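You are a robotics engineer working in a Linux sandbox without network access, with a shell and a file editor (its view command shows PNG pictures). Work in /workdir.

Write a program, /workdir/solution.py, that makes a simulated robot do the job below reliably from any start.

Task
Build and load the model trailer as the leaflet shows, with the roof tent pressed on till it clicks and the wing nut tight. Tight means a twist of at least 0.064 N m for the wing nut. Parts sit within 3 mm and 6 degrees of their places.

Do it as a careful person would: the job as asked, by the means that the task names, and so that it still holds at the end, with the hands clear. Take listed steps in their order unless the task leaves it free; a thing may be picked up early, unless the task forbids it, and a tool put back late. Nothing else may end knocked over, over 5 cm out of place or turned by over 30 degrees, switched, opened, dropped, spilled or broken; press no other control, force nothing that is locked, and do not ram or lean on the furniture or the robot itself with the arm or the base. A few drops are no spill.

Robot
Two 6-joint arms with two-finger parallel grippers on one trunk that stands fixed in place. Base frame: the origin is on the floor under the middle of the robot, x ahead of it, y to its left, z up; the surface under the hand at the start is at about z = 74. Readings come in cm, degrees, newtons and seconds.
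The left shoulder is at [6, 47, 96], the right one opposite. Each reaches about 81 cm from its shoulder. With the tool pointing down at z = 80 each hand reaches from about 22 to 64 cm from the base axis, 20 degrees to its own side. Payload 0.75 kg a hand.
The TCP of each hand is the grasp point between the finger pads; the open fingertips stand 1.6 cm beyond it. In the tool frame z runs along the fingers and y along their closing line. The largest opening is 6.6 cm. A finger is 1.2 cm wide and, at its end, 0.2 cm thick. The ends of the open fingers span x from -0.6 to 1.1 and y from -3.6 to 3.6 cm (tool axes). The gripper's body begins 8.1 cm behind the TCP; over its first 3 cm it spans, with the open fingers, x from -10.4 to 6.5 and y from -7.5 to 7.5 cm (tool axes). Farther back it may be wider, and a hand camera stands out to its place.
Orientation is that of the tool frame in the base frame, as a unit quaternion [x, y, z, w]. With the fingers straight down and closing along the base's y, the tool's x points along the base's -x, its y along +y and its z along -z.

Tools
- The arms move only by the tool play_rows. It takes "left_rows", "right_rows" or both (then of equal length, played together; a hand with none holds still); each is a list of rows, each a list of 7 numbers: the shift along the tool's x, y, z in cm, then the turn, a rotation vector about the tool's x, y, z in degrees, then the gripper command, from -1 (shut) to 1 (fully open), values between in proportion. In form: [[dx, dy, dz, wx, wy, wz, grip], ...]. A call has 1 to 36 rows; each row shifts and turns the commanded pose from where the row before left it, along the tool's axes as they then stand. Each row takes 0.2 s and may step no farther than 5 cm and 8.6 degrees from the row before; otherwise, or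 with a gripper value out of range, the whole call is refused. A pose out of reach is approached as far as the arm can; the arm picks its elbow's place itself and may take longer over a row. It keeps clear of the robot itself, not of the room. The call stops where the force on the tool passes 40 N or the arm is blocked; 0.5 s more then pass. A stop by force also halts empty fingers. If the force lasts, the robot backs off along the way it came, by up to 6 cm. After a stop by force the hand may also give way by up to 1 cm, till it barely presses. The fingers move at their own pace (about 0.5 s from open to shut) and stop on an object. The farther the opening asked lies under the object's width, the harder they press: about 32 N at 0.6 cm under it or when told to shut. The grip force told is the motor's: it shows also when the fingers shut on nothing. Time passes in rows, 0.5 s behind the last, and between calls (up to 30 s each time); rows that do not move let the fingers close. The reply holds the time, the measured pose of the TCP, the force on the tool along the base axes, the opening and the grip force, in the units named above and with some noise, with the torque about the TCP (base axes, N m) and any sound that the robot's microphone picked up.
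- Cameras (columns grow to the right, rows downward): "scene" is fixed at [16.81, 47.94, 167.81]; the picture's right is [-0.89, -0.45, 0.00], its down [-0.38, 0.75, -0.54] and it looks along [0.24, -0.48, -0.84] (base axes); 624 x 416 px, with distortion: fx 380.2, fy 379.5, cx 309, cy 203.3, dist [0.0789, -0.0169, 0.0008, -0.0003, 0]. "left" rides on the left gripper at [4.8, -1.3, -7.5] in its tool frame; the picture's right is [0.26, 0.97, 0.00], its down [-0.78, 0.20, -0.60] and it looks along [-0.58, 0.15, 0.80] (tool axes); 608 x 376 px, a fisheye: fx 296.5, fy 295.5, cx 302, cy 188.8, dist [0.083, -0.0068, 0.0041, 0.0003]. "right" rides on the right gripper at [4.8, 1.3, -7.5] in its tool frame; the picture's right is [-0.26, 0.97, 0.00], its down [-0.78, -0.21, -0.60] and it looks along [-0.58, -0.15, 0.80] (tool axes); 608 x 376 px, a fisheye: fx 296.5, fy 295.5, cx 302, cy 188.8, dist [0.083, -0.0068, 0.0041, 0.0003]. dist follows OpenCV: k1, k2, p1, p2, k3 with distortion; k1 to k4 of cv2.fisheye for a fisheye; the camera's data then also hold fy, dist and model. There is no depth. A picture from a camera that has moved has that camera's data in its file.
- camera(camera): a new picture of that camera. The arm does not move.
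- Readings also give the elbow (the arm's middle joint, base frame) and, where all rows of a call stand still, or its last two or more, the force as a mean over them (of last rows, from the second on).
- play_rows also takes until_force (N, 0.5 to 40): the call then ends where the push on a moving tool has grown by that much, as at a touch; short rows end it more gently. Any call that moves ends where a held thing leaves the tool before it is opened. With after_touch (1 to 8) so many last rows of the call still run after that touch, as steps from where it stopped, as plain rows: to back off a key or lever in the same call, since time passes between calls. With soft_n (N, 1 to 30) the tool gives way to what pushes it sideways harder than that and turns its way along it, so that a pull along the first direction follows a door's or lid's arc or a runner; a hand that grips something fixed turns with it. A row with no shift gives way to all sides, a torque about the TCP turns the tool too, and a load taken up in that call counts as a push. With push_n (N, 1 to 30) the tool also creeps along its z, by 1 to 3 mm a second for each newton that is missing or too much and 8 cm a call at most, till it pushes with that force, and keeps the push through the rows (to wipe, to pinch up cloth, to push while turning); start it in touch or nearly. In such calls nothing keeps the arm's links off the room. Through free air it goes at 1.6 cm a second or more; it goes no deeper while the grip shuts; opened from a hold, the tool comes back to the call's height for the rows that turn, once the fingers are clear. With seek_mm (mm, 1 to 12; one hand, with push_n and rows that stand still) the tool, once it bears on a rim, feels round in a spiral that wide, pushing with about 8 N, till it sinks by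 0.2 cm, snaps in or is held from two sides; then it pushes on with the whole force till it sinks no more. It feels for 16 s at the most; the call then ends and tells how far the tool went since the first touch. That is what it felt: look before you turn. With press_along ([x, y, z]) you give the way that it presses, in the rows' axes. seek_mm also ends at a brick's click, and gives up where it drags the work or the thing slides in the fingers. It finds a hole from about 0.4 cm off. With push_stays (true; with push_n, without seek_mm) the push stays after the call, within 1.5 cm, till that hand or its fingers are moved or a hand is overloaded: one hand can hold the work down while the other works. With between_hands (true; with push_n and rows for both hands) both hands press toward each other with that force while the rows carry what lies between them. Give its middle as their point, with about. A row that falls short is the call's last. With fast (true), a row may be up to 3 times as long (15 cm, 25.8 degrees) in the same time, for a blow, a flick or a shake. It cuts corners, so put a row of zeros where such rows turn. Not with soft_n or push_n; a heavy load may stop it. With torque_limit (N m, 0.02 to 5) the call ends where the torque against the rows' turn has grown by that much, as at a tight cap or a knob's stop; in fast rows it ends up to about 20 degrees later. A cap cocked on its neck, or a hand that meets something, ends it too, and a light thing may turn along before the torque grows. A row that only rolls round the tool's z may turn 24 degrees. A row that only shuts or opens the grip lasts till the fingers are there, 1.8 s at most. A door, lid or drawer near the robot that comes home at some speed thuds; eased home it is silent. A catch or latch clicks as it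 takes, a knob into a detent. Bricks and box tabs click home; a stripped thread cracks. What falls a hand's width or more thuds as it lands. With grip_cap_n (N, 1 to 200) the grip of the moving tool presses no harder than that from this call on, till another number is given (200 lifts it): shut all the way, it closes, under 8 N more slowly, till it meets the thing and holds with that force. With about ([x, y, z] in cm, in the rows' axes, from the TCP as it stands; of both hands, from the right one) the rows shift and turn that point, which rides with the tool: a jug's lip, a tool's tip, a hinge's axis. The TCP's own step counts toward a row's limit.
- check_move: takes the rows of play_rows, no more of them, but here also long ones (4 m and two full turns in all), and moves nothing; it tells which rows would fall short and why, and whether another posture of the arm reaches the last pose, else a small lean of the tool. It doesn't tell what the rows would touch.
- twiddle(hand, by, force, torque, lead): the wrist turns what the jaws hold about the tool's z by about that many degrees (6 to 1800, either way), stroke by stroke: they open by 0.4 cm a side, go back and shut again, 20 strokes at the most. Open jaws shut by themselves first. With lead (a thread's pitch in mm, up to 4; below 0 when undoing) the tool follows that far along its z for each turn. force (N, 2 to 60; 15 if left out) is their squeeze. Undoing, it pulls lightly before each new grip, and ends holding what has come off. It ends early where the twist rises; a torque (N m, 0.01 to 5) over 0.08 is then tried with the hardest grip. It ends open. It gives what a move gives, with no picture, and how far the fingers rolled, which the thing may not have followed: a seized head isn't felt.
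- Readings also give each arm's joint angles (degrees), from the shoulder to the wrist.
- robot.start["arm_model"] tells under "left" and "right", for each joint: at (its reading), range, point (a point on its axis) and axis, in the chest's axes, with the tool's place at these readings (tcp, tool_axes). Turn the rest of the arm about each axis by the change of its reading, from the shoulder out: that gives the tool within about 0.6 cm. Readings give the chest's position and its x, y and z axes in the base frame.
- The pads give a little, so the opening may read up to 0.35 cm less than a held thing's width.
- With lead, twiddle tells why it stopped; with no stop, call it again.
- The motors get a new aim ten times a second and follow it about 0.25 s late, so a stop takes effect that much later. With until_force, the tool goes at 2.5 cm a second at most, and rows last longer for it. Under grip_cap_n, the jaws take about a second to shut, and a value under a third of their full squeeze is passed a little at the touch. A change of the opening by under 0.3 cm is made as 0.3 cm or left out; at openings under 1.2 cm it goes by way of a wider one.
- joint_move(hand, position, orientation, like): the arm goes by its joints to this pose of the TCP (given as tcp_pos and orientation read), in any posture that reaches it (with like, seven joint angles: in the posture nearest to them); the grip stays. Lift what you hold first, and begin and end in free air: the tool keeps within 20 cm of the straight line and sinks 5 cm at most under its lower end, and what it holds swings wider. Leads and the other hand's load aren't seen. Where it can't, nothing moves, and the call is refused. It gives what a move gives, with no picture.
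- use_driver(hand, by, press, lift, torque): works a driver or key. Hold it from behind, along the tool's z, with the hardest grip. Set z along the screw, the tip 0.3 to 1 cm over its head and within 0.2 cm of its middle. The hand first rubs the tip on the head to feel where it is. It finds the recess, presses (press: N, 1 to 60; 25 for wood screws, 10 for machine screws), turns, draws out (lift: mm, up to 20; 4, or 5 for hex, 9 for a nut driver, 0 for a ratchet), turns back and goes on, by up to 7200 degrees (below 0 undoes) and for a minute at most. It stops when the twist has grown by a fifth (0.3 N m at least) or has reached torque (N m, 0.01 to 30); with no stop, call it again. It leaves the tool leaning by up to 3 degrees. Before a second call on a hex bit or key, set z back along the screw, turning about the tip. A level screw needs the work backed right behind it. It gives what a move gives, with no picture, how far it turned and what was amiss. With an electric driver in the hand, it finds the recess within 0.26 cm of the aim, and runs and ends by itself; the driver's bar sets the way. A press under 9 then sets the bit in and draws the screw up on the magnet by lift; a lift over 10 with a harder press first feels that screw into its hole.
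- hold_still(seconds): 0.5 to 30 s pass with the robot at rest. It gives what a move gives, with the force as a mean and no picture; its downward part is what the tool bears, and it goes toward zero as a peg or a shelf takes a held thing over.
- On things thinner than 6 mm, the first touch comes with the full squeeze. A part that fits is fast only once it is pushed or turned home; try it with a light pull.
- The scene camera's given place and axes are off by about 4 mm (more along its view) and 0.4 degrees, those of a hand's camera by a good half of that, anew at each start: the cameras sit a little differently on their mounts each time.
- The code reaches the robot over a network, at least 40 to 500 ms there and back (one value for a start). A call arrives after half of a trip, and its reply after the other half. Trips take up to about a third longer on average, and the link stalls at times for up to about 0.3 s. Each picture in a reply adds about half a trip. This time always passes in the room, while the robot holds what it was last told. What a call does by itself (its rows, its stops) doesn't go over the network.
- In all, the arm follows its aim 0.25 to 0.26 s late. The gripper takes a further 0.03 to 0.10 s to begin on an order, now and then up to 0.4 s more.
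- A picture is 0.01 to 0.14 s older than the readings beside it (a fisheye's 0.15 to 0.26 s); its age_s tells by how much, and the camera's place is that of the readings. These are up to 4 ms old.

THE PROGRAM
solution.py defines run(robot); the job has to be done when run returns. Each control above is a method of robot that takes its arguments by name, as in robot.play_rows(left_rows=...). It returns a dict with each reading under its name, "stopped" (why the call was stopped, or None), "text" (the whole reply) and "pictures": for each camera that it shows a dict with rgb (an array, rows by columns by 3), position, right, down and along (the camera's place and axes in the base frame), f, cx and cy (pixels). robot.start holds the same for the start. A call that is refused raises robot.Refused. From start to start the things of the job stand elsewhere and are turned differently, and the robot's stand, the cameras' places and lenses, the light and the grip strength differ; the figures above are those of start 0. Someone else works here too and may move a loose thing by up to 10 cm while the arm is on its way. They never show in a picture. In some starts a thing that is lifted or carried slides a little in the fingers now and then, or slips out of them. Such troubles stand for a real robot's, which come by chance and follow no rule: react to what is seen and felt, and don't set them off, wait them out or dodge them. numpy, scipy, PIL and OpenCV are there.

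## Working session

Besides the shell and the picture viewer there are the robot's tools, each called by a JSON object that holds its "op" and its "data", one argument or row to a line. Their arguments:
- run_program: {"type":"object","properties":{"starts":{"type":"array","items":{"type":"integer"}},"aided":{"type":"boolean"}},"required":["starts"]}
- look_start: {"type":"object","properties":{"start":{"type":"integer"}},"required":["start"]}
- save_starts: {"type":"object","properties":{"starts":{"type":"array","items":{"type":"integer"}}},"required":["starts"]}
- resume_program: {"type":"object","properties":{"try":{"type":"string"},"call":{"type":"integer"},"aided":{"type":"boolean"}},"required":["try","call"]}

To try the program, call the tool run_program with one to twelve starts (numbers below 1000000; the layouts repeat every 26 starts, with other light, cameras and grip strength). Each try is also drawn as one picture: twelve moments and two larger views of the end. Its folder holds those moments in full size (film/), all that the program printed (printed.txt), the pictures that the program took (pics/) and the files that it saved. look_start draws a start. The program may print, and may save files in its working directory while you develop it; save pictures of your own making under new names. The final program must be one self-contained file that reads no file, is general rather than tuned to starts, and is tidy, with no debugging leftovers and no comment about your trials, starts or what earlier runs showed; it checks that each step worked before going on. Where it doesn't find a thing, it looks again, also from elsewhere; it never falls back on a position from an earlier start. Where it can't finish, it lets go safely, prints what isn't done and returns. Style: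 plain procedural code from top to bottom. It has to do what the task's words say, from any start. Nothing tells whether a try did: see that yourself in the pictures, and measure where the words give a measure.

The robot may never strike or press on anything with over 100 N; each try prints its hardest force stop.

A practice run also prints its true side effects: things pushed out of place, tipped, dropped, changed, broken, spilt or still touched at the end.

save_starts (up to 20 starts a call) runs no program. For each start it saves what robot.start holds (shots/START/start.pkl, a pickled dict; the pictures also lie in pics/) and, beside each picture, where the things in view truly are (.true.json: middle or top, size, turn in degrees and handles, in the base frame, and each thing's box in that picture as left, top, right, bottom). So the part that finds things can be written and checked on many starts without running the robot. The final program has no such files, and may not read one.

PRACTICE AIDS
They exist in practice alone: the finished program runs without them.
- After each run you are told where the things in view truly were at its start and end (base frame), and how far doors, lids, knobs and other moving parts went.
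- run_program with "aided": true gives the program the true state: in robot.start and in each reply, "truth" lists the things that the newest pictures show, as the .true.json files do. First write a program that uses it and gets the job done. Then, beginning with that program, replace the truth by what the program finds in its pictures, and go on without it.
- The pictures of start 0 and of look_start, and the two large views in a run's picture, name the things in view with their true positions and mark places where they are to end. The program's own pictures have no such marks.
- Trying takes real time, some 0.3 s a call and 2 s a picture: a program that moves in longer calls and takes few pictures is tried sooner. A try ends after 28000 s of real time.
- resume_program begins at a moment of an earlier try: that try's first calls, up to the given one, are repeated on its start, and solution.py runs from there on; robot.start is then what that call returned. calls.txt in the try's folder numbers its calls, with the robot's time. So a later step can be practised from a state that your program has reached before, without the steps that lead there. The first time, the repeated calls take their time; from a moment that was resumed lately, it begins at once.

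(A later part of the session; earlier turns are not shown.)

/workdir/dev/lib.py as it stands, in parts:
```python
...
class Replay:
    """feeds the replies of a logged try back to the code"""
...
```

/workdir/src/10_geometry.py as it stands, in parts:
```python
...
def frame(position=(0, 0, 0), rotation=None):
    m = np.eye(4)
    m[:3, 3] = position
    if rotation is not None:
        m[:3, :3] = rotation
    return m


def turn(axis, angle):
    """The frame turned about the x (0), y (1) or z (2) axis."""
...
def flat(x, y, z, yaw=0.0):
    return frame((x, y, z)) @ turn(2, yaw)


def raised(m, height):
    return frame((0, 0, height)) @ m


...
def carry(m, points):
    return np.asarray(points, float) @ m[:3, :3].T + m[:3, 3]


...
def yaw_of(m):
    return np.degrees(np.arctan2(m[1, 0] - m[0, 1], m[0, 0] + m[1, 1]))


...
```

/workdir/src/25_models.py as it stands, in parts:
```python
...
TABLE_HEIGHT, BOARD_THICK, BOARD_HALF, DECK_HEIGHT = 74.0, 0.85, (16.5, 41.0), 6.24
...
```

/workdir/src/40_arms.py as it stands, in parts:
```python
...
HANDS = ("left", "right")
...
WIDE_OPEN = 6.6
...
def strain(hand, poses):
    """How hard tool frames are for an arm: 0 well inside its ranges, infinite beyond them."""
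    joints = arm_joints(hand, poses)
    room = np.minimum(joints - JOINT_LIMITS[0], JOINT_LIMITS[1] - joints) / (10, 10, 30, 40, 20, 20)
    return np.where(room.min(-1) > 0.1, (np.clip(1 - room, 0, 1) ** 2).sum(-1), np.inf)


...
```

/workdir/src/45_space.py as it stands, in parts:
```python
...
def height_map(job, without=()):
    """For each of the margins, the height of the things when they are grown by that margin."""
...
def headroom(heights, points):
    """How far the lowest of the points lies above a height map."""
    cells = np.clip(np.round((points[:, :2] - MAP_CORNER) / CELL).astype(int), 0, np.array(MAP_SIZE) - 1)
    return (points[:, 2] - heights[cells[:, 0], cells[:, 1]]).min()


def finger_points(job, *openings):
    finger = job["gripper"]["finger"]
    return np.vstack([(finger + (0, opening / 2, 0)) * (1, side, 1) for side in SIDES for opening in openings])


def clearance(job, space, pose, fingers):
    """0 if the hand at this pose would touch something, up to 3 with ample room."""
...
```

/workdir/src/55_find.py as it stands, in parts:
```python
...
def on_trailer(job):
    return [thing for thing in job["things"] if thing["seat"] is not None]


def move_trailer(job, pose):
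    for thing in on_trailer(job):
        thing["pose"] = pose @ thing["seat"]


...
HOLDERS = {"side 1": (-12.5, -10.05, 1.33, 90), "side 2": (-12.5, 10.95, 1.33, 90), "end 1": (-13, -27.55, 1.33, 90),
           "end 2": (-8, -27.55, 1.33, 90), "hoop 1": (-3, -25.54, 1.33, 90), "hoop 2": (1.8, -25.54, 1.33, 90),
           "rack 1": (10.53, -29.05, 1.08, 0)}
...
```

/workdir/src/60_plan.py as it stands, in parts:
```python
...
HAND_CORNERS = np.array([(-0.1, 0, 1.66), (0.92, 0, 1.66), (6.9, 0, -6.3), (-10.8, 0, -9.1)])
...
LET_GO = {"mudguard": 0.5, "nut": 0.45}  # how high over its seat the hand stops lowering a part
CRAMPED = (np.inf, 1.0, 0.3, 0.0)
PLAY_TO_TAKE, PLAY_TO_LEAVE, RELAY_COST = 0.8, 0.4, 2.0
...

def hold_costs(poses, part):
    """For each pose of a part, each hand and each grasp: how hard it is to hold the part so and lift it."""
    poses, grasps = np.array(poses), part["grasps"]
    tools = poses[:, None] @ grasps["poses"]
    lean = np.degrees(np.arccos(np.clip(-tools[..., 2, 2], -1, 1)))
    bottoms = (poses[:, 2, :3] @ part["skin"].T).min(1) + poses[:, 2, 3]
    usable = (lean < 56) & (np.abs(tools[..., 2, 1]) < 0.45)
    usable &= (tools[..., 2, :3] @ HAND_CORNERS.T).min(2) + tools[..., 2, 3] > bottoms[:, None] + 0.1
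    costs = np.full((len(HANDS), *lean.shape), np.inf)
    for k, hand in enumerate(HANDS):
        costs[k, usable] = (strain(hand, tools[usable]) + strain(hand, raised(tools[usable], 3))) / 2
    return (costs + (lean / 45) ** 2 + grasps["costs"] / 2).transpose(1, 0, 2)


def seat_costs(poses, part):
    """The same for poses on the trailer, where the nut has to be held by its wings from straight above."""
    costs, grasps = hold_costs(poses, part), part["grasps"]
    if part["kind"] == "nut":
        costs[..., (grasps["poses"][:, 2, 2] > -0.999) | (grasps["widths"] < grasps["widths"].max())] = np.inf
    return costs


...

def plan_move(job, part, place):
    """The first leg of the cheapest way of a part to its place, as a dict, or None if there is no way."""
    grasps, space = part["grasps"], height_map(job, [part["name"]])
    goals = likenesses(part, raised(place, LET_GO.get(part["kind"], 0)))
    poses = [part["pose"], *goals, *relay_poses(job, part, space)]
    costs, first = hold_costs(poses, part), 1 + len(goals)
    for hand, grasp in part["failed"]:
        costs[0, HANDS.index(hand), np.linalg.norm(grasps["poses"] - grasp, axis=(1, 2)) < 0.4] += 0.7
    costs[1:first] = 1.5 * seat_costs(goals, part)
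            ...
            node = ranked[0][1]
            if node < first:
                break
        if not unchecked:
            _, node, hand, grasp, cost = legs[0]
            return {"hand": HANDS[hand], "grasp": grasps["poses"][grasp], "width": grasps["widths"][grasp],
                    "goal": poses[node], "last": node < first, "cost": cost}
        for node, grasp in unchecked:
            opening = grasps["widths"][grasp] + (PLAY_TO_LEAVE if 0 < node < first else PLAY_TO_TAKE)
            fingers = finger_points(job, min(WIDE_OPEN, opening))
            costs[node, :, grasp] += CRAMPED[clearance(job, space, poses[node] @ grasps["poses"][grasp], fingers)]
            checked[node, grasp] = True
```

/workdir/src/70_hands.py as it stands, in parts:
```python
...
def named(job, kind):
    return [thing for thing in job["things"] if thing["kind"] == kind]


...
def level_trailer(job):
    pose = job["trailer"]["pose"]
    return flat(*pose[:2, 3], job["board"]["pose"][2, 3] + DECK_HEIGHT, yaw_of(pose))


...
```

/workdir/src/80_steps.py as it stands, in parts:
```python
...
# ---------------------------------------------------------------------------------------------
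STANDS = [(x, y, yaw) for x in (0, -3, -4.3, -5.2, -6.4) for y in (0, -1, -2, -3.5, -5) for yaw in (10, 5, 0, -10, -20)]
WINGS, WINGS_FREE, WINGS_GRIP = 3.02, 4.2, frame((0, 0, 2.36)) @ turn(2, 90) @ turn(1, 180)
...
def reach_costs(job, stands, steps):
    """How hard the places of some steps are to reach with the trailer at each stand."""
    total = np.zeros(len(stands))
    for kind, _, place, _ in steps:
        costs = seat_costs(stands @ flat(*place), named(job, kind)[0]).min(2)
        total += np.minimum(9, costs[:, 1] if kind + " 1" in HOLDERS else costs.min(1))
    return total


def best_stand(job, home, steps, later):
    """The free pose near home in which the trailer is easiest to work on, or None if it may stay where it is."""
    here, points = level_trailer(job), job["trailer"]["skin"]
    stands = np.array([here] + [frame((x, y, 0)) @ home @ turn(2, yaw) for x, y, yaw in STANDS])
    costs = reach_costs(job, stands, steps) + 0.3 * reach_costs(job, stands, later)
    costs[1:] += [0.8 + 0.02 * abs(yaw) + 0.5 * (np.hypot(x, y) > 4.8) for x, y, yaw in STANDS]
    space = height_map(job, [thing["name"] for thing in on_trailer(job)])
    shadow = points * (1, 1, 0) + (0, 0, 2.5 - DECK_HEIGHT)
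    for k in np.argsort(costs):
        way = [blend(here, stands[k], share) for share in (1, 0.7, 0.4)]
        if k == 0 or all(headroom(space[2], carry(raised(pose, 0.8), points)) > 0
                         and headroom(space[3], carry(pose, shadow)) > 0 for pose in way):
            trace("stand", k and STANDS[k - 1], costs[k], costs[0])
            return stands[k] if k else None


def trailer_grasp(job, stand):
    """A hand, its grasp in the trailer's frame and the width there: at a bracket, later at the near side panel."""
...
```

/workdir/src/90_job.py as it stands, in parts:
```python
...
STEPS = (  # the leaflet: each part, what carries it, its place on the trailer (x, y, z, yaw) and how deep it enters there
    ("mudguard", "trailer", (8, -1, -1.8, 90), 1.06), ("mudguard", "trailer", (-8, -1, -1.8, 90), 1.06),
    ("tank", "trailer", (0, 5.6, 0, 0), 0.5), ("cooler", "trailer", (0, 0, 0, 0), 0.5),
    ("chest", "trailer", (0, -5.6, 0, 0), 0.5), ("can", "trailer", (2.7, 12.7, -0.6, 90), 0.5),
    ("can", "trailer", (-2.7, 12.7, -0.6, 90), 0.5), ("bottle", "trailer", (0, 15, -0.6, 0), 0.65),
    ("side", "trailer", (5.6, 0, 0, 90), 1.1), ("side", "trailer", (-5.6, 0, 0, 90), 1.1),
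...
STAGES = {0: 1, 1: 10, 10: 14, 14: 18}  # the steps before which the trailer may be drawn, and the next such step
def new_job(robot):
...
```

```bash
cd /workdir/dev; cat > plan5.py <<'E'
from lib import *
import sys,lib
lib.trace=lambda *a:None
def load(s):
    lib.measure_mount=lambda *a:None
    job=new_job(Replay('019_start0'));d=pickle.load(open(f'/workdir/dev/all_{s}.pkl','rb'));job['arms']=d['arms']
    for t in job['things']: t['pose']=d['poses'][t['name']]
    job['home']=job['trailer']['pose']
    return job
def lean_of(m): return np.degrees(np.arccos(-m[2,2]))
if __name__=='__main__':
  for s in eval(sys.argv[1]):
    job=load(s);t0=time.process_time();home=job['home'];out=[]
    for n,(kind,base,pl,depth) in enumerate(STEPS):
        if n in STAGES:
            st=best_stand(job,home,STEPS[n:STAGES[n]],STEPS[STAGES[n]:])
            if st is not None:
                g=trailer_grasp(job,st);d=st[:2,3]-home[:2,3]
                out.append(f"<{d[0]:.1f},{d[1]:.1f},{yaw_of(st)-yaw_of(home):.0f} "+(f"{lean_of(g[1]):.0f}>" if g else 'NOGRIP>'));move_trailer(job,st)
        place=job['trailer']['pose']@flat(*pl)
        part=min([t for t in named(job,kind) if t['seat'] is None],key=lambda t:99 if t['pose'] is None else np.linalg.norm(t['pose'][:3,3]-place[:3,3]))
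        r=kind[:4]
        for k in range(4):
            if part['pose'] is None: r+=' UNSEEN';break
            m=plan_move(job,part,place)
            if m is None: r+=' NONE';break
            r+=f" {m['hand'][0].upper()}{lean_of(part['pose']@m['grasp']):.0f}>{lean_of(m['goal']@m['grasp']):.0f}"
            if m['last']: r+=f"({m['cost']:.1f})";break
            part['pose']=m['goal']
        part['seat']=flat(*pl);part['pose']=place;out.append(r)
    print(s,job['board']['pose'][:2,3].round(),f'{time.process_time()-t0:.0f}s',' | '.join(out),flush=True)
E
export OMP_NUM_THREADS=1 OPENBLAS_NUM_THREADS=1; (python3 plan5.py "[5,6,15,16,18,20,0,3,7,11,19]" > p1.txt 2>&1 &); python3 plan5.py "[1,2,4,8,9,12,13,17,22,24,25]" > p2.txt 2>&1; sleep 20; cat p1.txt p2.txt
```

```text
5 [56. -2.] 14s <-4.3,-1.0,-20 30> | mudg L1>0 R35>35(2.9) | <-5.2,-1.0,0 30> | mudg L25>25 R0>0(1.0) | tank L31>45 R35>35(2.0) | cool L20>20 R25>25(1.5) | ches L26>25 R10>10(0.8) | can L32>35(1.8) | can L20>20(0.9) | bott L24>25(2.1) | side R30>30(3.4) | side R15>15(1.5) | end NONE | end R5>5(0.3) | hoop R35>35(2.6) | hoop R10>10(0.1) | rack R10>10(0.9) | whee L15>15 R15>15(0.6) | tent R41>40(2.6) | nut NONE
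6 [56. -2.] 15s <-4.3,-1.0,-20 25> | mudg L0>0 R35>35(2.7) | <-5.2,-1.0,0 25> | mudg L1>0 R0>0(1.0) | tank L34>45 R30>30(1.9) | cool L20>20 R20>20(1.4) | ches L30>30 R10>10(0.7) | can L36>35(1.9) | can L1>0 L50>40(2.8) | bott L35>35(1.8) | side R30>30(2.8) | side R15>15(1.5) | end NONE | end R5>5(0.3) | hoop R35>35(2.5) | hoop R5>5(0.1) | rack R10>10(0.8) | whee L15>15 R15>15(0.6) | tent R35>35(2.3) | nut UNSEEN
15 [57. -2.] 13s <-4.3,-1.0,-20 30> | mudg L0>0 R35>35(2.8) | <-5.2,-1.0,0 30> | mudg L1>0 R0>0(1.0) | tank L41>55 R35>35(2.0) | cool L20>20 R25>25(1.4) | ches L30>30 R15>15(0.9) | can L34>35(3.1) | can L25>25(1.0) | bott L41>40(2.4) | side R30>30(3.1) | side R15>15(1.5) | end NONE | end R5>5(0.3) | hoop R35>35(2.6) | hoop R5>5(0.1) | rack R10>10(0.9) | whee L19>20 R15>15(1.3) | tent R1>0 R35>35(2.5) | nut NONE
16 [51. -6.] 14s <-4.3,-2.0,0 0> | mudg L2>0 R25>25(2.2) | mudg L1>5 R0>0(1.0) | tank L36>35 R10>10(0.2) | cool L23>35 R0>0(0.5) | ches L20>20 R10>10(0.5) | can L39>40(2.7) | can L25>25(1.0) | bott L35>35(1.8) | side R15>15(0.7) | side R10>10(0.5) | end R20>20(2.1) | end R0>0(0.3) | hoop R20>20(0.8) | hoop R0>0(0.0) | rack R0>0(0.6) | whee L3>15 R5>5(0.3) | tent R14>15(0.4) | nut L0>0 R0>0(0.3)
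18 [ 51. -12.] 17s <-4.3,-2.0,0 0> | mudg L0>0 R15>15(1.4) | mudg L1>5 R0>0(1.0) | tank L10>10 R0>0(0.0) | cool L44>45 L15>15 R0>0(0.5) | ches L30>30 R0>0(0.6) | can L1>0 R20>20(0.8) | can L0>0 R10>10(0.1) | bott L40>40(3.0) | side R5>5(0.2) | side R0>0(0.0) | end R5>5(1.5) | end R0>0(0.3) | hoop R10>10(0.2) | hoop R0>0(0.0) | rack R0>0(0.6) | whee L9>10 R10>10(0.2) | tent R5>5(0.0) | nut L1>0 R0>0(0.3)
20 [51. -2.] 15s <-4.3,-2.0,0 10> | mudg L0>0 R30>30(2.6) | mudg L1>5 R0>0(1.0) | tank L39>50(3.7) | cool L35>50 L15>15 R10>10(0.6) | ches L15>15 R0>0(0.6) | can L29>30(1.5) | can L14>15(0.4) | bott L15>15(1.3) | side R20>20(0.9) | side R15>15(1.0) | end R20>20(2.7) | end R0>0(0.3) | hoop R20>20(1.4) | hoop R0>0(0.0) | rack R0>0(0.6) | whee L11>10 R10>10(0.4) | tent R20>20(0.7) | nut L1>0 R0>0(0.5)
0 [46. -7.] 14s <-4.3,-2.0,0 0> | mudg L0>0 R5>5(1.0) | mudg L1>5 R0>0(1.0) | tank L40>40(2.8) | cool L1>0 R0>0(0.5) | ches L10>10 R5>5(0.3) | can L23>25(1.1) | can L15>15(0.4) | bott L15>15(1.7) | side R0>0(0.3) | side R5>5(0.0) | end R5>5(1.4) | end R0>0(0.3) | hoop R10>10(0.1) | hoop R0>0(0.0) | rack R0>0(0.6) | whee L4>5 R15>15(0.4) | tent R5>5(0.1) | nut L0>0 R0>0(0.3)
3 [45. -7.] 15s <-4.3,-2.0,0 0> | mudg L1>0 R5>5(1.0) | mudg L1>0 R0>0(1.0) | tank L24>30 R5>5(0.0) | cool L1>0 R0>0(0.5) | ches L6>5 R5>5(0.3) | can L24>25(1.0) | can L15>15(0.3) | bott L15>15(1.3) | side R0>0(0.0) | side R5>5(0.0) | end R5>5(1.5) | end R0>0(0.3) | hoop R10>10(0.2) | hoop R0>0(0.0) | rack R0>0(0.6) | whee L5>5 R15>15(0.4) | tent R6>5(0.1) | nut L5>5 R0>0(0.3)
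7 [ 46. -12.] 13s mudg L1>5 R15>15(1.5) | mudg L0>0 R0>0(1.0) | tank L24>30 R5>5(0.0) | cool L6>5 R0>0(0.5) | ches L20>20 R5>5(0.3) | can L0>0 R25>25(1.0) | can L29>30(1.8) | bott R25>25(1.1) | side R10>10(0.2) | side R0>0(0.0) | end R10>10(1.7) | end R0>0(0.3) | hoop R15>15(0.3) | hoop R0>0(0.0) | rack R0>0(0.6) | whee L1>0 R5>5(0.0) | tent R5>5(0.1) | nut L0>0 R0>0(0.3)
11 [ 46. -12.] 17s mudg L0>0 R15>15(1.4) | mudg L1>5 R0>0(1.0) | tank L20>20 R5>5(0.0) | cool L28>35 R0>0(0.5) | ches L15>15 R0>0(0.3) | can L3>0 R20>20(0.9) | can L30>30(1.4) | bott L0>0 L50>40(3.0) | side R10>10(0.1) | side R0>0(0.0) | end R5>5(1.7) | end R0>0(0.3) | hoop R10>10(0.3) | hoop R0>0(0.0) | rack R1>0(0.6) | whee R34>35(2.0) | tent R5>5(0.2) | nut L0>0 R0>0(0.3)
19 [ 45. -12.] 13s mudg L1>5 R10>10(1.3) | mudg L1>5 R0>0(1.0) | tank L1>0 R0>0(0.0) | cool L24>25 R0>0(0.5) | ches L16>15 R0>0(0.3) | can L1>0 R20>20(0.8) | can L30>30(1.3) | bott L39>40(2.3) | side R5>5(0.1) | side R0>0(0.0) | end R5>5(1.6) | end R1>0(0.4) | hoop R10>10(0.2) | hoop R0>0(0.0) | rack R0>0(0.6) | whee R34>35(1.9) | tent R5>5(0.0) | nut L1>0 R0>0(0.3)
1 [46. -1.] 15s <-4.3,-2.0,0 0> | mudg L0>0 R15>15(1.5) | mudg L19>25(1.8) | tank L26>30(1.7) | cool L3>0 R0>0(0.5) | ches L6>5 R0>0(0.6) | can L2>0 L50>40(2.9) | can L4>5(0.0) | bott L4>5(0.4) | side R10>10(0.3) | side R15>15(0.7) | end R20>20(2.1) | end R0>0(0.3) | hoop R20>20(0.9) | hoop R0>0(0.0) | rack R0>0(0.6) | whee L4>5 R5>5(0.3) | tent R10>10(0.3) | nut UNSEEN
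2 [46. -1.] 16s <-4.3,-2.0,0 0> | mudg L1>0 R15>15(1.5) | mudg L19>25(1.8) | tank L25>25(1.4) | cool L2>0 R0>0(0.5) | ches L4>5 R0>0(0.6) | can L13>15(0.3) | can L5>5(0.1) | bott L5>5(0.3) | side R10>10(0.4) | side R15>15(0.7) | end R15>15(2.2) | end R0>0(0.3) | hoop R20>20(0.9) | hoop R0>0(0.0) | rack R0>0(0.6) | whee L5>5 R5>5(0.3) | tent R10>10(0.3) | nut L0>0 R0>0(0.3)
4 [46. -1.] 17s <-4.3,-2.0,0 0> | mudg L1>0 R15>15(1.5) | mudg L25>25(1.9) | tank L24>25(1.4) | cool L15>15 R0>0(0.5) | ches L5>5 R0>0(0.6) | can L15>15(0.4) | can L6>5(0.0) | bott L4>5(0.3) | side R10>10(0.4) | side R15>15(0.7) | end R20>20(2.1) | end R0>0(0.3) | hoop R20>20(0.9) | hoop R0>0(0.0) | rack R0>0(0.6) | whee L19>20 R10>10(0.4) | tent R10>10(0.3) | nut L11>10 R0>0(0.3)
8 [46. -2.] 16s <-4.3,-2.0,0 0> | mudg L1>5 R15>15(1.4) | mudg L25>25(2.1) | tank L17>30(1.4) | cool L28>45(2.9) | ches L7>5 R0>0(0.6) | can L15>15(0.5) | can L5>10(0.1) | bott L5>5(0.4) | side R5>5(0.3) | side R15>15(0.6) | end R20>20(2.1) | end R0>0(0.3) | hoop R20>20(0.8) | hoop R0>0(0.0) | rack R0>0(0.6) | whee L6>5 R5>5(0.3) | tent R7>10(0.1) | nut L1>0 R0>0(0.3)
9 [46. -1.] 17s <-4.3,-2.0,0 0> | mudg L1>0 R15>15(1.5) | mudg L25>25(2.3) | tank L20>30(1.3) | cool L3>0 R0>0(0.5) | ches L4>5 R0>0(0.6) | can L14>15(0.4) | can L5>5(0.0) | bott L5>5(0.3) | side R10>10(0.4) | side R15>15(0.7) | end R20>20(2.1) | end R0>0(0.3) | hoop R20>20(0.9) | hoop R0>0(0.0) | rack R0>0(0.6) | whee L14>15 R10>10(0.4) | tent R11>15(0.2) | nut L6>5 R0>0(0.3)
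12 [46. -2.] 17s <-4.3,-2.0,0 0> | mudg L1>5 R15>15(1.3) | mudg L25>30(2.0) | tank L25>25(1.7) | cool L21>20 R0>0(0.5) | ches L5>5 R0>0(0.8) | can L21>20(0.6) | can L1>0 L50>40(2.9) | bott L4>5(0.4) | side R5>5(0.2) | side R15>15(0.6) | end R15>15(2.0) | end R0>0(0.3) | hoop R20>20(0.7) | hoop R0>0(0.0) | rack R0>0(0.6) | whee L6>5 R5>5(0.3) | tent R9>10(0.1) | nut L0>0 R0>0(0.3)
13 [46. -2.] 16s <-4.3,-2.0,0 0> | mudg L4>10 R15>15(1.3) | mudg L19>25(1.8) | tank L25>25(1.5) | cool L18>20 R0>0(0.5) | ches L5>5 R0>0(0.6) | can L12>15(0.4) | can L5>5(0.0) | bott L5>5(0.4) | side R5>5(0.3) | side R15>15(0.6) | end R20>20(2.1) | end R0>0(0.3) | hoop R20>20(0.8) | hoop R0>0(0.0) | rack R0>0(0.6) | whee L4>5 R5>5(0.3) | tent R10>10(0.2) | nut L0>0 R0>0(0.3)
17 [46. -2.] 16s <-4.3,-2.0,0 0> | mudg L0>0 R15>15(1.4) | mudg L31>25(3.4) | tank L25>25(1.5) | cool L1>0 R0>0(0.5) | ches L5>5 R0>0(0.6) | can L14>15(0.4) | can L5>5(0.0) | bott L5>5(0.4) | side R10>10(0.4) | side R15>15(0.7) | end R20>20(2.1) | end R0>0(0.3) | hoop R20>20(0.9) | hoop R0>0(0.0) | rack R0>0(0.6) | whee L5>5 R5>5(0.3) | tent R20>10(0.4) | nut L0>0 R0>0(0.3)
22 [47. -2.] 15s <-4.3,-2.0,0 0> | mudg L1>5 R20>20(1.6) | mudg L24>30(2.0) | tank L24>25(1.6) | cool L20>20 R0>0(0.5) | ches L5>5 R0>0(0.6) | can L20>20(0.5) | can L11>10(0.2) | bott L5>5(0.4) | side R10>10(0.4) | side R15>15(0.7) | end R20>20(2.2) | end R0>0(0.3) | hoop R20>20(1.0) | hoop R0>0(0.0) | rack R0>0(0.6) | whee L4>5 R5>5(0.3) | tent R15>15(0.3) | nut L1>0 R0>0(0.3)
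24 [45. -2.] 16s <-4.3,-2.0,0 0> | mudg L0>0 R15>15(1.3) | mudg L31>25(2.1) | tank L25>25(1.5) | cool L1>0 R0>0(0.5) | ches L6>5 R10>10(0.7) | can L13>15(0.4) | can L5>5(0.0) | bott L4>5(0.3) | side R5>5(0.3) | side R15>15(0.6) | end R20>20(2.1) | end R0>0(0.3) | hoop R20>20(0.8) | hoop R0>0(0.0) | rack R1>0(0.6) | whee L4>5 R5>5(0.3) | tent R10>10(0.2) | nut L1>0 R0>0(0.3)
25 [46. -2.] 19s <-4.3,-2.0,0 0> | mudg L1>0 R15>15(1.4) | mudg L30>30(2.2) | tank L29>30(1.7) | cool L19>20 R0>0(0.5) | ches L5>5 R0>0(0.6) | can L20>20(0.6) | can L4>5(0.1) | bott L1>0 L50>40(3.0) | side R5>5(0.4) | side R15>15(0.7) | end R20>20(2.1) | end R0>0(0.3) | hoop R20>20(0.9) | hoop R0>0(0.0) | rack R0>0(0.6) | whee L11>10 R10>10(0.4) | tent R8>10(0.2) | nut L1>0 R0>0(0.3)
```

```bash
cd /workdir; python3 - <<'E'
def sub(p,old,new):
    s=open(p).read();assert s.count(old)==1,(p,old,s.count(old));open(p,'w').write(s.replace(old,new))
p='src/80_steps.py'
sub(p,'''    total = np.zeros(len(stands))
    for kind, _, place, _ in steps:
        costs = seat_costs(stands @ flat(*place), named(job, kind)[0]).min(2)
        total += np.minimum(9, costs[:, 1] if kind + " 1" in HOLDERS else costs.min(1))
''','''    total, space = np.zeros(len(stands)), height_map(job)
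    for kind, _, place, _ in steps:
        part, pose = named(job, kind)[0], job["trailer"]["pose"] @ raised(flat(*place), LET_GO.get(kind, 0))
        costs = seat_costs(stands @ flat(*place), part)
        for k in np.flatnonzero(costs.min((0, 1)) < 4):
            costs[..., k] += cramping(job, space, part, pose, k, PLAY_TO_LEAVE)
        total += np.minimum(4 + 5 * (costs.min((1, 2)) > 4), costs[:, 1].min(1) if part["name"] in HOLDERS else costs.min((1, 2)))
''')
p='src/60_plan.py'
sub(p,'''def plan_move(job, part, place):''','''def cramping(job, space, part, pose, index, play):
    """What it costs for lack of room to have the open fingers round a part, at one of its grasps."""
    fingers = finger_points(job, min(WIDE_OPEN, part["grasps"]["widths"][index] + play))
    return CRAMPED[clearance(job, space, pose @ part["grasps"]["poses"][index], fingers)]


def plan_move(job, part, place):''')
sub(p,'''            opening = grasps["widths"][grasp] + (PLAY_TO_LEAVE if 0 < node < first else PLAY_TO_TAKE)
            fingers = finger_points(job, min(WIDE_OPEN, opening))
            costs[node, :, grasp] += CRAMPED[clearance(job, space, poses[node] @ grasps["poses"][grasp], fingers)]
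''','''            play = PLAY_TO_LEAVE if 0 < node < first else PLAY_TO_TAKE
            costs[node, :, grasp] += cramping(job, space, part, poses[node], grasp, play)
''')
sub('src/80_steps.py','''        for k in np.flatnonzero(costs.min((0, 1)) < 4):
            costs[..., k] += cramping(job, space, part, pose, k, PLAY_TO_LEAVE)
        total += np.minimum(4 + 5 * (costs.min((1, 2)) > 4), costs[:, 1].min(1) if part["name"] in HOLDERS else costs.min((1, 2)))
''','''        for k in np.flatnonzero(np.isfinite(costs).any((0, 1))):
            costs[..., k] += cramping(job, space, part, pose, k, PLAY_TO_LEAVE)
        total += np.minimum(12, costs[:, 1].min(1) if part["name"] in HOLDERS else costs.min((1, 2)))
''')
E
cd dev; cat > q6.py <<'E'
from plan5 import *
job=load(5);home=job['home']
move_trailer(job,frame((-5.2,-1,0))@home)
for upto,end in ((10,14),(14,18)):
    for kind,_,pl,_ in STEPS[len(on_trailer(job))-1:upto]:
        part=[t for t in named(job,kind) if t['seat'] is None][0];part['seat']=flat(*pl);part['pose']=job['trailer']['pose']@flat(*pl)
    here, points = level_trailer(job), job["trailer"]["skin"]
    stands = np.array([here] + [frame((x, y, 0)) @ home @ turn(2, yaw) for x, y, yaw in STANDS])
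    t=time.time();per=np.array([reach_costs(job,stands,[s]) for s in STEPS[upto:]]);print(time.time()-t)
    costs=per[:end-upto].sum(0)+.3*per[end-upto:].sum(0)
    space = height_map(job, [thing["name"] for thing in on_trailer(job)])
    shadow = points * (1, 1, 0) + (0, 0, 2.5 - DECK_HEIGHT)
    for k in [0,*np.argsort(costs)[:28]]:
        print(k and STANDS[k-1],per[:,k],f"{headroom(space[2], carry(raised(stands[k], 0.8), points)):.1f} {headroom(space[3], carry(stands[k], shadow)):.1f}")
E
python3 q6.py
```

```text
1.893009901046753
0 [12.    0.17  1.14  0.05  0.37  0.14  0.99 12.  ] 0.2 1.3
(-6.4, -5, 10) [ 1.48  0.16  0.39  0.02  0.27  0.06  0.67 12.  ] -8.4 -8.4
(-6.4, -5, 5) [ 1.6   0.16  0.48  0.01  0.27  0.05  0.56 12.  ] -8.4 -8.4
(-5.2, -5, 10) [ 1.55  0.17  0.45  0.05  0.29  0.11  0.92 12.  ] -8.4 -8.4
(-6.4, -3.5, 10) [ 1.59  0.17  0.47  0.05  0.29  0.11  0.83 12.  ] -3.4 -7.4
(-5.2, -5, 5) [ 1.69  0.16  0.53  0.04  0.29  0.09  0.75 12.  ] -8.4 -8.4
(-6.4, -5, 0) [ 1.79  0.15  0.59  0.01  0.27  0.05  0.5  12.  ] -8.4 -7.4
(-4.3, -5, 10) [ 1.61  0.23  0.48  0.06  0.32  0.12  1.15 12.  ] -8.4 -8.4
(-6.4, -3.5, 5) [ 1.77  0.16  0.58  0.02  0.29  0.07  0.7  12.  ] -3.4 -7.4
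(-5.2, -3.5, 10) [ 1.68  0.22  0.51  0.06  0.33  0.12  1.11 12.  ] -3.4 -7.4
(-6.4, -2, 10) [ 1.75  0.19  0.56  0.05  0.32  0.12  1.01 12.  ] 0.2 0.0
(-4.3, -5, 5) [ 1.82  0.18  0.59  0.05  0.31  0.11  0.94 12.  ] -8.4 -8.4
(-5.2, -5, 0) [ 2.08  0.16  0.66  0.02  0.29  0.06  0.65 12.  ] -3.4 -7.4
(-5.2, -3.5, 5) [ 2.02  0.17  0.63  0.05  0.32  0.11  0.91 12.  ] -3.4 -7.4
(-4.3, -3.5, 10) [ 1.79  0.25  0.58  0.1   0.36  0.16  1.37 12.  ] -8.4 -7.4
(-3, -5, 10) [ 1.74  0.27  0.54  0.11  0.39  0.19  1.64 12.  ] -8.4 -8.4
(-6.4, -1, 10) [ 1.99  0.24  0.61  0.07  0.34  0.13  1.15 12.  ] 0.2 0.0
(-5.2, -2, 10) [ 1.97  0.25  0.6   0.1   0.37  0.16  1.33 12.  ] 0.2 -6.5
(-6.4, -2, 5) [ 2.31  0.17  0.68  0.05  0.31  0.11  0.84 12.  ] 0.2 0.0
(-3, -5, 5) [ 2.24  0.25  0.65  0.09  0.36  0.15  1.25 12.  ] -8.4 -8.4
(-3, -3.5, 10) [ 2.14  0.28  0.62  0.13  0.45  0.21  2.07 12.  ] -3.4 -7.4
(-6.4, -5, -20) [12.    0.15  0.96  0.    0.29  0.01  0.34  0.19] -3.4 -8.4
(-6.4, -5, -10) [12.    0.15  0.9   0.    0.28  0.02  0.39  0.35] -8.4 -8.3
(-6.4, -3.5, -20) [12.    0.15  1.04  0.    0.29  0.03  0.41  0.42] -3.4 -7.4
(-5.2, -5, -20) [12.    0.15  1.04  0.    0.29  0.04  0.43  0.49] -8.4 -8.3
(-6.4, -3.5, 0) [12.    0.16  0.73  0.01  0.29  0.06  0.59 12.  ] -3.4 -7.4
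(-4.3, -5, 0) [12.    0.16  0.74  0.04  0.31  0.1   0.77 12.  ] -8.4 -7.4
(-5.2, -3.5, 0) [12.    0.16  0.8   0.03  0.31  0.1   0.76 12.  ] -3.4 -7.4
(-6.4, -3.5, -10) [12.    0.15  0.98  0.    0.29  0.05  0.48 12.  ] -8.4 -7.4
0.6763861179351807
0 [ 0.37  0.14  0.99 12.  ] 0.2 1.3
(-6.4, -5, -20) [0.29 0.01 0.34 0.19] -1.0 -1.1
(-6.4, -5, -10) [0.28 0.02 0.39 0.35] -1.0 -1.1
(-6.4, -3.5, -20) [0.29 0.03 0.41 0.42] -1.0 -1.1
(-5.2, -5, -20) [0.29 0.04 0.43 0.49] -1.0 -1.1
(-6.4, -3.5, -10) [ 0.29  0.05  0.48 12.  ] -1.0 0.0
(-6.4, -5, 0) [ 0.27  0.05  0.5  12.  ] -1.0 -1.1
(-5.2, -5, -10) [ 0.29  0.05  0.5  12.  ] -1.0 -1.1
(-6.4, -2, -20) [ 0.33  0.05  0.48 12.  ] -0.7 0.0
(-4.3, -5, -20) [ 0.32  0.05  0.49 12.  ] -1.0 -1.1
(-5.2, -3.5, -20) [ 0.33  0.05  0.49 12.  ] -1.0 -1.1
(-6.4, -5, 5) [ 0.27  0.05  0.56 12.  ] -1.0 -1.1
(-6.4, -1, -20) [ 0.33  0.06  0.53 12.  ] -0.7 0.0
(-6.4, -2, -10) [ 0.31  0.06  0.56 12.  ] -0.8 0.0
(-6.4, -3.5, 0) [ 0.29  0.06  0.59 12.  ] 0.2 -1.1
(-4.3, -5, -10) [ 0.31  0.07  0.6  12.  ] -1.0 -1.1
(-5.2, -3.5, -10) [ 0.31  0.07  0.59 12.  ] -1.0 0.0
(-4.3, -3.5, -20) [ 0.33  0.08  0.58 12.  ] -1.0 -0.1
(-5.2, -5, 0) [ 0.29  0.06  0.65 12.  ] -1.0 -1.1
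(-5.2, -2, -20) [ 0.33  0.08  0.58 12.  ] 0.2 0.0
(-6.4, -5, 10) [ 0.27  0.06  0.67 12.  ] -2.2 -1.1
(-6.4, -1, -10) [ 0.33  0.08  0.64 12.  ] -0.8 0.0
(-6.4, 0, -20) [ 0.35  0.09  0.61 12.  ] -0.7 0.0
(-3, -5, -20) [ 0.33  0.1   0.63 12.  ] -1.0 -1.1
(-6.4, -3.5, 5) [ 0.29  0.07  0.7  12.  ] 0.2 -1.1
(-5.2, -1, -20) [ 0.36  0.11  0.64 12.  ] 0.2 0.0
(-6.4, -2, 0) [ 0.31  0.1   0.71 12.  ] 0.2 0.0
(-5.2, -2, -10) [ 0.33  0.11  0.69 12.  ] 0.2 0.0
(-4.3, -3.5, -10) [ 0.33  0.11  0.69 12.  ] -1.0 -1.1
```

```bash
cd /workdir; grep -H "draw" runs/01[4-9]*/trace.txt | cut -c1-170 | head -50; cat dev/x_far.py; grep -h "chassis\|trailer" runs/019_start6/printed.txt | head; ls runs/019_start6
```

```text
runs/019_start0/trace.txt:[36] draw 6.99 0.00 [6.58 2.34 0.   0.   0.   0.  ]
runs/019_start0/trace.txt:[46]   drawn [ 0.7  -0.06  0.17  0.16 -0.73  0.44] 1.38 [8.5, 6.9, -2.5]
runs/019_start0/trace.txt:[52] draw 0.80 1.06 [ 0.8  -0.01  0.03  0.31  0.29  0.98]
runs/019_start13/trace.txt:[36] draw 6.99 0.00 [6.58 2.36 0.   0.   0.   0.  ]
runs/019_start13/trace.txt:[46]   drawn [ 0.81 -0.29  0.04 -0.02 -0.37  0.89] 1.37 [9.6, 9.8, -2.1]
runs/019_start13/trace.txt:[52] draw 0.92 1.70 [ 0.91 -0.12  0.11 -0.21 -0.39  1.64]
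runs/019_start13/trace.txt:[62]   drawn [ 0.5  -0.21 -0.02 -0.38 -0.21  1.01] 1.37 [7.4, 7.3, -3.3]
runs/019_start13/trace.txt:[68] draw 0.61 1.65 [ 0.58 -0.18 -0.04  0.15  0.36  1.6 ]
runs/019_start15/trace.txt:[36] draw 6.99 0.00 [6.56 2.4  0.   0.   0.   0.  ]
runs/019_start15/trace.txt:[46]   drawn [ 0.69 -0.3   0.14  0.07 -0.15  0.03] 1.36 [9.5, 8.6, -3.7]
runs/019_start15/trace.txt:[52] draw 0.80 0.55 [ 0.78 -0.18  0.08  0.19  0.16  0.49]
runs/019_start18/trace.txt:[36] draw 6.99 0.00 [6.6  2.31 0.   0.   0.   0.  ]
runs/019_start18/trace.txt:[48]   drawn [ 0.52 -0.21  0.07 -0.05 -0.32  0.37] 1.39 [9.9, 6.9, -0.7]
runs/019_start18/trace.txt:[54] draw 0.54 1.05 [ 0.51 -0.18 -0.02  0.17  0.23  1.01]
runs/019_start19/trace.txt:[36] draw 6.99 0.00 [6.59 2.33 0.   0.   0.   0.  ]
runs/019_start19/trace.txt:[46]   drawn [ 0.52 -0.09  0.12  0.32 -0.68  0.2 ] 1.36 [7.7, 7.4, -3.4]
runs/019_start19/trace.txt:[52] draw 0.50 0.72 [ 0.5  -0.02 -0.04  0.1   0.22  0.68]
runs/019_start24/trace.txt:[36] draw 6.99 0.00 [6.58 2.35 0.   0.   0.   0.  ]
runs/019_start24/trace.txt:[47]   drawn [ 0.83 -0.27  0.18 -0.2  -0.56  0.06] 1.38 [10.0, 9.0, -3.4]
runs/019_start24/trace.txt:[53] draw 0.87 0.68 [ 0.82 -0.3   0.06  0.06 -0.14  0.66]
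runs/019_start3/trace.txt:[36] draw 6.99 0.00 [6.59 2.32 0.   0.   0.   0.  ]
runs/019_start3/trace.txt:[46]   drawn [ 0.47 -0.05  0.13  0.2  -0.54  0.37] 1.38 [8.3, 8.4, -4.1]
runs/019_start3/trace.txt:[52] draw 0.52 1.01 [ 0.52  0.02  0.   -0.01  0.27  0.97]
runs/019_start4/trace.txt:[36] draw 6.99 0.00 [6.6 2.3 0.  0.  0.  0. ]
runs/019_start4/trace.txt:[48]   drawn [ 0.69 -0.05  0.18  0.58 -0.65  0.83] 1.39 [10.1, 9.9, -1.0]
runs/019_start4/trace.txt:[54] draw 0.75 1.27 [ 0.74 -0.08  0.12  0.02 -0.34  1.22]
runs/019_start6/trace.txt:[36] draw 6.99 0.00 [6.59 2.32 0.   0.   0.   0.  ]
runs/019_start6/trace.txt:[46]   drawn [ 0.56 -0.19  0.23  0.16 -0.77  0.45] 1.36 [7.9, 6.9, -4.3]
runs/019_start6/trace.txt:[52] draw 0.65 0.80 [ 0.63 -0.09  0.13  0.22 -0.09  0.77]
runs/019_start9/trace.txt:[36] draw 6.99 0.00 [6.62 2.25 0.   0.   0.   0.  ]
runs/019_start9/trace.txt:[46]   drawn [ 0.83 -0.3   0.1   0.21 -0.59  0.57] 1.36 [9.8, 9.0, -3.5]
runs/019_start9/trace.txt:[52] draw 0.87 1.47 [ 0.86 -0.1   0.07 -0.12 -0.03  1.47]
def run(robot):
    job = new_job(robot)
    find_parts(job, survey(job))
    checkpoint(job, 0)
    draw_trailer(job, frame((-6.6, -2.3, 0)) @ job["trailer"]["pose"])
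    park(job, "right")
calls.txt
ck_36.pkl
film
film.png
fits.pkl
log.pkl
pics
printed.txt
solution.py
trace.txt
```

```bash
cd /workdir; grep -H "draw" runs/013*/trace.txt runs/014*/trace.txt runs/015*/trace.txt | cut -c1-170 | head -30; cat runs/019_start6/printed.txt | head -40; python3 - <<'E'
import pickle
import numpy as np
np.set_printoptions(suppress=True,precision=2,linewidth=200)
L=[]
with open('/workdir/runs/019_start6/log.pkl','rb') as h:
    while True:
        try: L.append(pickle.load(h))
        except EOFError: break
for i in range(40,52):
    n,k,r=L[i]
    if n!='camera': print(i,len(k.get('right_rows',[])),r['right_tcp_pos'],r['right_wrist_force'],r['right_torque'],r['right_gripper_width'])
E
```

```text
runs/013_start2/trace.txt:[36] draw 4.74 5.00 [ 4.47  1.58  0.    0.    0.   -5.  ]
runs/013_start2/trace.txt:[47]   drawn [ 0.8  -0.1   0.14  0.29 -0.41  0.62] 1.37 [10.8, 10.2, -2.0]
runs/013_start2/trace.txt:[53] draw 0.88 1.30 [ 0.87 -0.    0.14 -0.03 -0.44  1.22]
runs/013_start2/trace.txt:[111] draw 0.74 0.93 [ 0.72  0.1   0.14  0.13 -0.38  0.84]
runs/013_start20/trace.txt:[36] draw 5.57 5.00 [ 5.33  1.61  0.    0.    0.   -5.  ]
runs/013_start20/trace.txt:[48]   drawn [ 0.63 -0.4   0.   -0.09 -0.19  0.51] 1.39 [9.1, 9.6, 0.1]
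runs/013_start20/trace.txt:[54] draw 0.77 1.49 [ 0.69 -0.36  0.02  0.2   0.17  1.47]
runs/013_start7/trace.txt:[36] draw 4.74 0.00 [4.29 2.03 0.   0.   0.   0.  ]
runs/013_start7/trace.txt:[46]   drawn [ 0.55  0.17  0.13  0.24 -0.38  1.49] 1.38 [9.5, 6.6, -3.4]
runs/013_start7/trace.txt:[52] draw 0.64 1.92 [ 0.57  0.29 -0.02  0.23  0.32  1.88]
runs/013_start7/trace.txt:[104] draw 0.84 2.12 [ 0.71  0.46  0.04  0.2  -0.36  2.08]
runs/013_start8/trace.txt:[36] draw 4.74 5.00 [ 4.45  1.65  0.    0.    0.   -5.  ]
runs/013_start8/trace.txt:[46]   drawn [ 0.52 -0.08  0.06  0.08 -0.52  0.99] 1.38 [9.2, 9.6, -4.3]
runs/013_start8/trace.txt:[52] draw 0.66 1.64 [ 0.66  0.02  0.03  0.14 -0.31  1.6 ]
began 09:06:37
ended 09:10:39 calls 53 real 242 in robot 182 cpu 32
40 2 [47.66, -4.09, 87.32] [-0.4, -0.6, 1.5] [-0.1, 0.15, -0.09] 2.31
41 6 [50.15, -4.39, 82.3] [-6.9, -7.5, 1.7] [-0.19, 0.01, -0.02] 2.31
43 5 [51.3, -4.46, 79.99] [-7.4, -7.9, 2.2] [-0.16, 0.02, -0.07] 2.31
44 2 [51.52, -4.45, 79.47] [-6.9, -6.8, 2.0] [-0.2, 0.07, -0.01] 2.31
45 2 [51.55, -4.44, 79.46] [-6.2, -6.0, 5.1] [-0.26, -0.03, -0.13] 1.36
46 12 [45.57, -7.01, 79.46] [7.9, 6.9, -4.3] [0.04, 0.01, 0.11] 1.36
47 2 [45.55, -7.0, 79.46] [6.8, 4.5, -5.4] [0.09, -0.13, 0.13] 1.36
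48 2 [45.1, -6.62, 79.44] [3.5, 3.5, -3.5] [0.09, -0.1, 0.07] 2.18
49 6 [44.03, -6.67, 81.55] [6.0, 6.8, -5.4] [0.08, -0.13, 0.09] 2.18
50 6 [40.47, -6.69, 88.23] [3.8, 5.1, -3.0] [0.09, -0.14, 0.08] 2.18
51 2 [40.41, -6.69, 88.42] [2.3, 1.9, -2.8] [0.16, 0.02, 0.03] 6.6
```

```bash
cd /workdir; python3 - <<'E'
def sub(p,old,new):
    s=open(p).read();assert s.count(old)==1,(p,old,s.count(old));open(p,'w').write(s.replace(old,new))
p='src/80_steps.py'
sub(p,'STANDS = [(x, y, yaw) for x in (0, -3, -4.3, -5.2, -6.4) for y in (0, -1, -2, -3.5, -5) for yaw in (10, 5, 0, -10, -20)]',
'''STANDS = [(x, y, yaw) for x in (0, -3, -4.3, -5.2, -5.8, -6.4) for y in (0, -1, -2, -2.8, -3.6, -5)
          for yaw in (10, 5, 0, -10, -20, -26)]''')
sub(p,'headroom(space[2], carry(raised(pose, 0.8), points)) > 0','headroom(space[1], carry(raised(pose, 0.5), points)) > 0')
p='src/60_plan.py'
sub(p,'def hold_costs(poses, part):','def hold_costs(poses, part, lift=3.0):')
sub(p,'raised(tools[usable], 3)','raised(tools[usable], lift)')
sub(p,'''    costs, grasps = hold_costs(poses, part), part["grasps"]
    if part["kind"] == "nut":
        costs[..., (grasps["poses"][:, 2, 2] > -0.999) | (grasps["widths"] < grasps["widths"].max())] = np.inf
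    return costs
''','''    if part["kind"] != "nut":
        return hold_costs(poses, part)
    grasps = part["grasps"]
    axial = (grasps["poses"][:, 2, 2] < -0.999) & (grasps["widths"] == grasps["widths"].max())
    return np.where(axial, hold_costs(poses, part, 1.0), np.inf)
''')
E
cd dev; export OMP_NUM_THREADS=1 OPENBLAS_NUM_THREADS=1; (python3 plan5.py "[5,6,15,16,18,20]" > p1.txt 2>&1 &); python3 plan5.py "[0,7,11,1,17,24]" > p2.txt 2>&1; sleep 10; cat p1.txt p2.txt
```

```text
5 [56. -2.] 23s <-4.3,-1.0,-20 30> | mudg L1>0 R35>35(2.9) | <-5.8,-2.0,0 30> | mudg L25>25 R0>0(1.0) | tank L31>45 R30>30(1.6) | cool L20>20 R20>20(1.2) | ches L26>25 R10>10(0.7) | can L32>35(1.9) | can L26>25(0.9) | bott L24>25(2.1) | side R30>30(2.6) | side L30>30(2.2) | <-6.4,-2.0,10 5> | end R20>20(2.7) | end R5>5(0.4) | hoop R20>20(1.3) | hoop R10>10(0.1) | <-6.4,-2.8,-20 5> | rack R5>5(0.8) | whee L15>15 R10>10(0.4) | tent R26>25(1.3) | nut L1>0 R0>0(1.0)
6 [56. -2.] 23s <-4.3,-1.0,-20 25> | mudg L0>0 R35>35(2.7) | <-5.8,-2.0,0 25> | mudg L1>0 R0>0(1.0) | tank L34>45 R25>25(1.6) | cool L20>20 R20>20(1.1) | ches L30>30 R5>5(0.7) | can L36>35(2.1) | can L1>0 L50>40(2.8) | bott L35>35(1.8) | side R25>25(2.3) | side R15>15(2.2) | <-6.4,-2.0,10 5> | end R20>20(2.6) | end R5>5(0.3) | hoop R20>20(1.2) | hoop R10>10(0.1) | <-6.4,-2.8,-20 5> | rack R5>5(0.7) | whee L9>10 R5>5(0.6) | tent R20>20(1.1) | nut UNSEEN
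15 [57. -2.] 23s <-4.3,-1.0,-20 30> | mudg L0>0 R35>35(2.8) | <-5.8,-2.0,0 30> | mudg L1>0 R0>0(1.0) | tank L41>55 R30>30(1.6) | cool L20>20 R20>20(1.2) | ches L30>30 R15>15(0.9) | can L34>35(3.5) | can L25>25(1.1) | bott L41>40(2.4) | side R25>25(2.5) | side R15>15(2.2) | <-6.4,-2.0,10 5> | end R20>20(2.6) | end R5>5(0.4) | hoop R20>20(1.3) | hoop R10>10(0.1) | <-6.4,-2.8,-20 5> | rack R5>5(0.8) | whee L16>15 R5>5(0.8) | tent R20>20(1.4) | nut L1>0 R0>0(0.9)
16 [51. -6.] 23s <-4.3,-2.0,0 0> | mudg L2>0 R25>25(2.2) | mudg L1>5 R0>0(1.0) | tank L36>35 R10>10(0.2) | cool L23>35 R0>0(0.5) | ches L20>20 R10>10(0.5) | can L39>40(2.7) | can L25>25(1.0) | bott L35>35(1.8) | side R15>15(0.7) | side R10>10(0.5) | end R20>20(2.1) | end R0>0(0.3) | hoop R20>20(0.8) | hoop R0>0(0.0) | rack R0>0(0.6) | whee L3>15 R5>5(0.3) | tent R14>15(0.4) | nut L0>0 R0>0(0.3)
18 [ 51. -12.] 26s <-4.3,-2.0,0 0> | mudg L0>0 R15>15(1.4) | mudg L1>5 R0>0(1.0) | tank L10>10 R0>0(0.0) | cool L44>45 L15>15 R0>0(0.5) | ches L30>30 R0>0(0.6) | can L1>0 R20>20(0.8) | can L0>0 R10>10(0.1) | bott L40>40(3.0) | side R5>5(0.2) | side R0>0(0.0) | end R5>5(1.5) | end R0>0(0.3) | hoop R10>10(0.2) | hoop R0>0(0.0) | rack R0>0(0.6) | whee L9>10 R10>10(0.2) | tent R5>5(0.0) | nut L1>0 R0>0(0.3)
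20 [51. -2.] 27s <-5.8,-2.0,0 10> | mudg L0>0 R25>25(2.0) | mudg L29>35(2.6) | tank L34>45(2.8) | cool L35>50 L15>15 R5>5(0.5) | ches L15>15 R0>0(0.6) | can L24>25(1.1) | can L14>15(0.3) | bott L15>15(0.8) | side R5>5(0.9) | side R5>5(1.3) | end R15>15(2.4) | end R0>0(0.3) | hoop R25>25(1.2) | hoop R0>0(0.0) | rack R0>0(0.6) | whee L9>10 R10>10(1.1) | tent R15>15(0.5) | nut L1>0 R0>0(0.3)
0 [46. -7.] 25s <-4.3,-2.0,0 0> | mudg L0>0 R5>5(1.0) | mudg L1>5 R0>0(1.0) | tank L40>40(2.8) | cool L1>0 R0>0(0.5) | ches L10>10 R5>5(0.3) | can L23>25(1.1) | can L15>15(0.4) | bott L15>15(1.7) | side R0>0(0.3) | side R5>5(0.0) | end R5>5(1.4) | end R0>0(0.3) | hoop R10>10(0.1) | hoop R0>0(0.0) | rack R0>0(0.6) | whee L4>5 R15>15(0.4) | tent R5>5(0.1) | nut L0>0 R0>0(0.3)
7 [ 46. -12.] 25s mudg L1>5 R15>15(1.5) | <-4.3,-2.0,0 0> | mudg L0>0 R0>0(1.0) | tank L24>30 R5>5(0.0) | cool L6>5 R0>0(0.5) | ches L20>20 R5>5(0.3) | can L0>0 R10>10(0.2) | can L29>30(1.2) | bott R25>25(1.1) | side R0>0(0.0) | side R0>0(0.0) | end R5>5(1.4) | end R0>0(0.3) | hoop R0>0(0.0) | hoop R0>0(0.0) | rack R0>0(0.6) | whee R34>35(2.1) | tent R0>0(0.0) | nut L0>0 R0>0(0.3)
11 [ 46. -12.] 26s mudg L0>0 R15>15(1.4) | mudg L1>5 R0>0(1.0) | tank L20>20 R5>5(0.0) | cool L28>35 R0>0(0.5) | ches L15>15 R0>0(0.3) | can L3>0 R20>20(0.9) | can L30>30(1.4) | bott L0>0 L50>40(3.0) | side R10>10(0.1) | side R0>0(0.0) | end R5>5(1.7) | end R0>0(0.3) | hoop R10>10(0.3) | hoop R0>0(0.0) | rack R1>0(0.6) | whee R34>35(2.0) | tent R5>5(0.2) | nut L0>0 R0>0(0.3)
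1 [46. -1.] 24s <-4.3,-2.0,0 0> | mudg L0>0 R15>15(1.5) | mudg L19>25(1.8) | tank L26>30(1.7) | cool L3>0 R0>0(0.5) | ches L6>5 R0>0(0.6) | can L2>0 L50>40(2.9) | can L4>5(0.0) | bott L4>5(0.4) | side R10>10(0.3) | side R15>15(0.7) | end R20>20(2.1) | end R0>0(0.3) | hoop R20>20(0.9) | hoop R0>0(0.0) | rack R0>0(0.6) | whee L4>5 R5>5(0.3) | tent R10>10(0.3) | nut UNSEEN
17 [46. -2.] 26s <-4.3,-2.0,0 0> | mudg L0>0 R15>15(1.4) | mudg L31>25(3.4) | tank L25>25(1.5) | cool L1>0 R0>0(0.5) | ches L5>5 R0>0(0.6) | can L14>15(0.4) | can L5>5(0.0) | bott L5>5(0.4) | side R10>10(0.4) | side R15>15(0.7) | end R20>20(2.1) | end R0>0(0.3) | hoop R20>20(0.9) | hoop R0>0(0.0) | rack R0>0(0.6) | whee L5>5 R5>5(0.3) | tent R20>10(0.4) | nut L0>0 R0>0(0.3)
24 [45. -2.] 29s <-4.3,-2.0,0 0> | mudg L0>0 R15>15(1.3) | mudg L31>25(2.1) | tank L25>25(1.5) | cool L1>0 R0>0(0.5) | ches L6>5 R10>10(0.7) | can L13>15(0.4) | can L5>5(0.0) | bott L4>5(0.3) | side R5>5(0.3) | side R15>15(0.6) | end R20>20(2.1) | end R0>0(0.3) | hoop R20>20(0.8) | hoop R0>0(0.0) | rack R1>0(0.6) | whee L4>5 R5>5(0.3) | tent R10>10(0.2) | nut L1>0 R0>0(0.3)
```

```bash
cd /workdir; python3 - <<'E'
def sub(p,old,new):
    s=open(p).read();assert s.count(old)==1,(p,old,s.count(old));open(p,'w').write(s.replace(old,new))
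p='src/60_plan.py'
s=open(p).read()
old=s[s.index('    poses, grasps = np.array(poses), part["grasps"]\n    tools = poses'):s.index('def seat_costs')]
new='''    grasps = part["grasps"]
    costs = np.full((len(poses), len(HANDS), len(grasps["costs"])), np.inf)
    for pose, row in zip(poses, costs):
        upward = pose[2] @ grasps["poses"]
        lean = np.degrees(np.arccos(np.clip(-upward[:, 2], -1, 1)))
        usable = (lean < 56) & (np.abs(upward[:, 1]) < 0.45)
        usable &= (upward[:, :3] @ HAND_CORNERS.T).min(1) + upward[:, 3] > carry(pose, part["skin"])[:, 2].min() + 0.1
        tools = pose @ grasps["poses"][usable]
        for k, hand in enumerate(HANDS):
            row[k, usable] = strain(hand, np.stack([tools, raised(tools, lift)])).mean(0)
        row += (lean / 45) ** 2 + grasps["costs"] / 2
    return costs


'''
sub(p,old,new)
E
cd dev; export OMP_NUM_THREADS=1 OPENBLAS_NUM_THREADS=1; (/usr/bin/time -f %MkB python3 resurvey.py q 012_start1 019_start6 > p1.txt 2>&1 &) ; /usr/bin/time -f %MkB python3 plan5.py "[5,0]"; sleep 15; cat p1.txt; free -m
```

```text
bash: line 205: /usr/bin/time: No such file or directory
               total        used        free      shared  buff/cache   available
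Mem:            3984         297        3622          13         285        3687
Swap:              0           0           0bash: /usr/bin/time: No such file or directory
```

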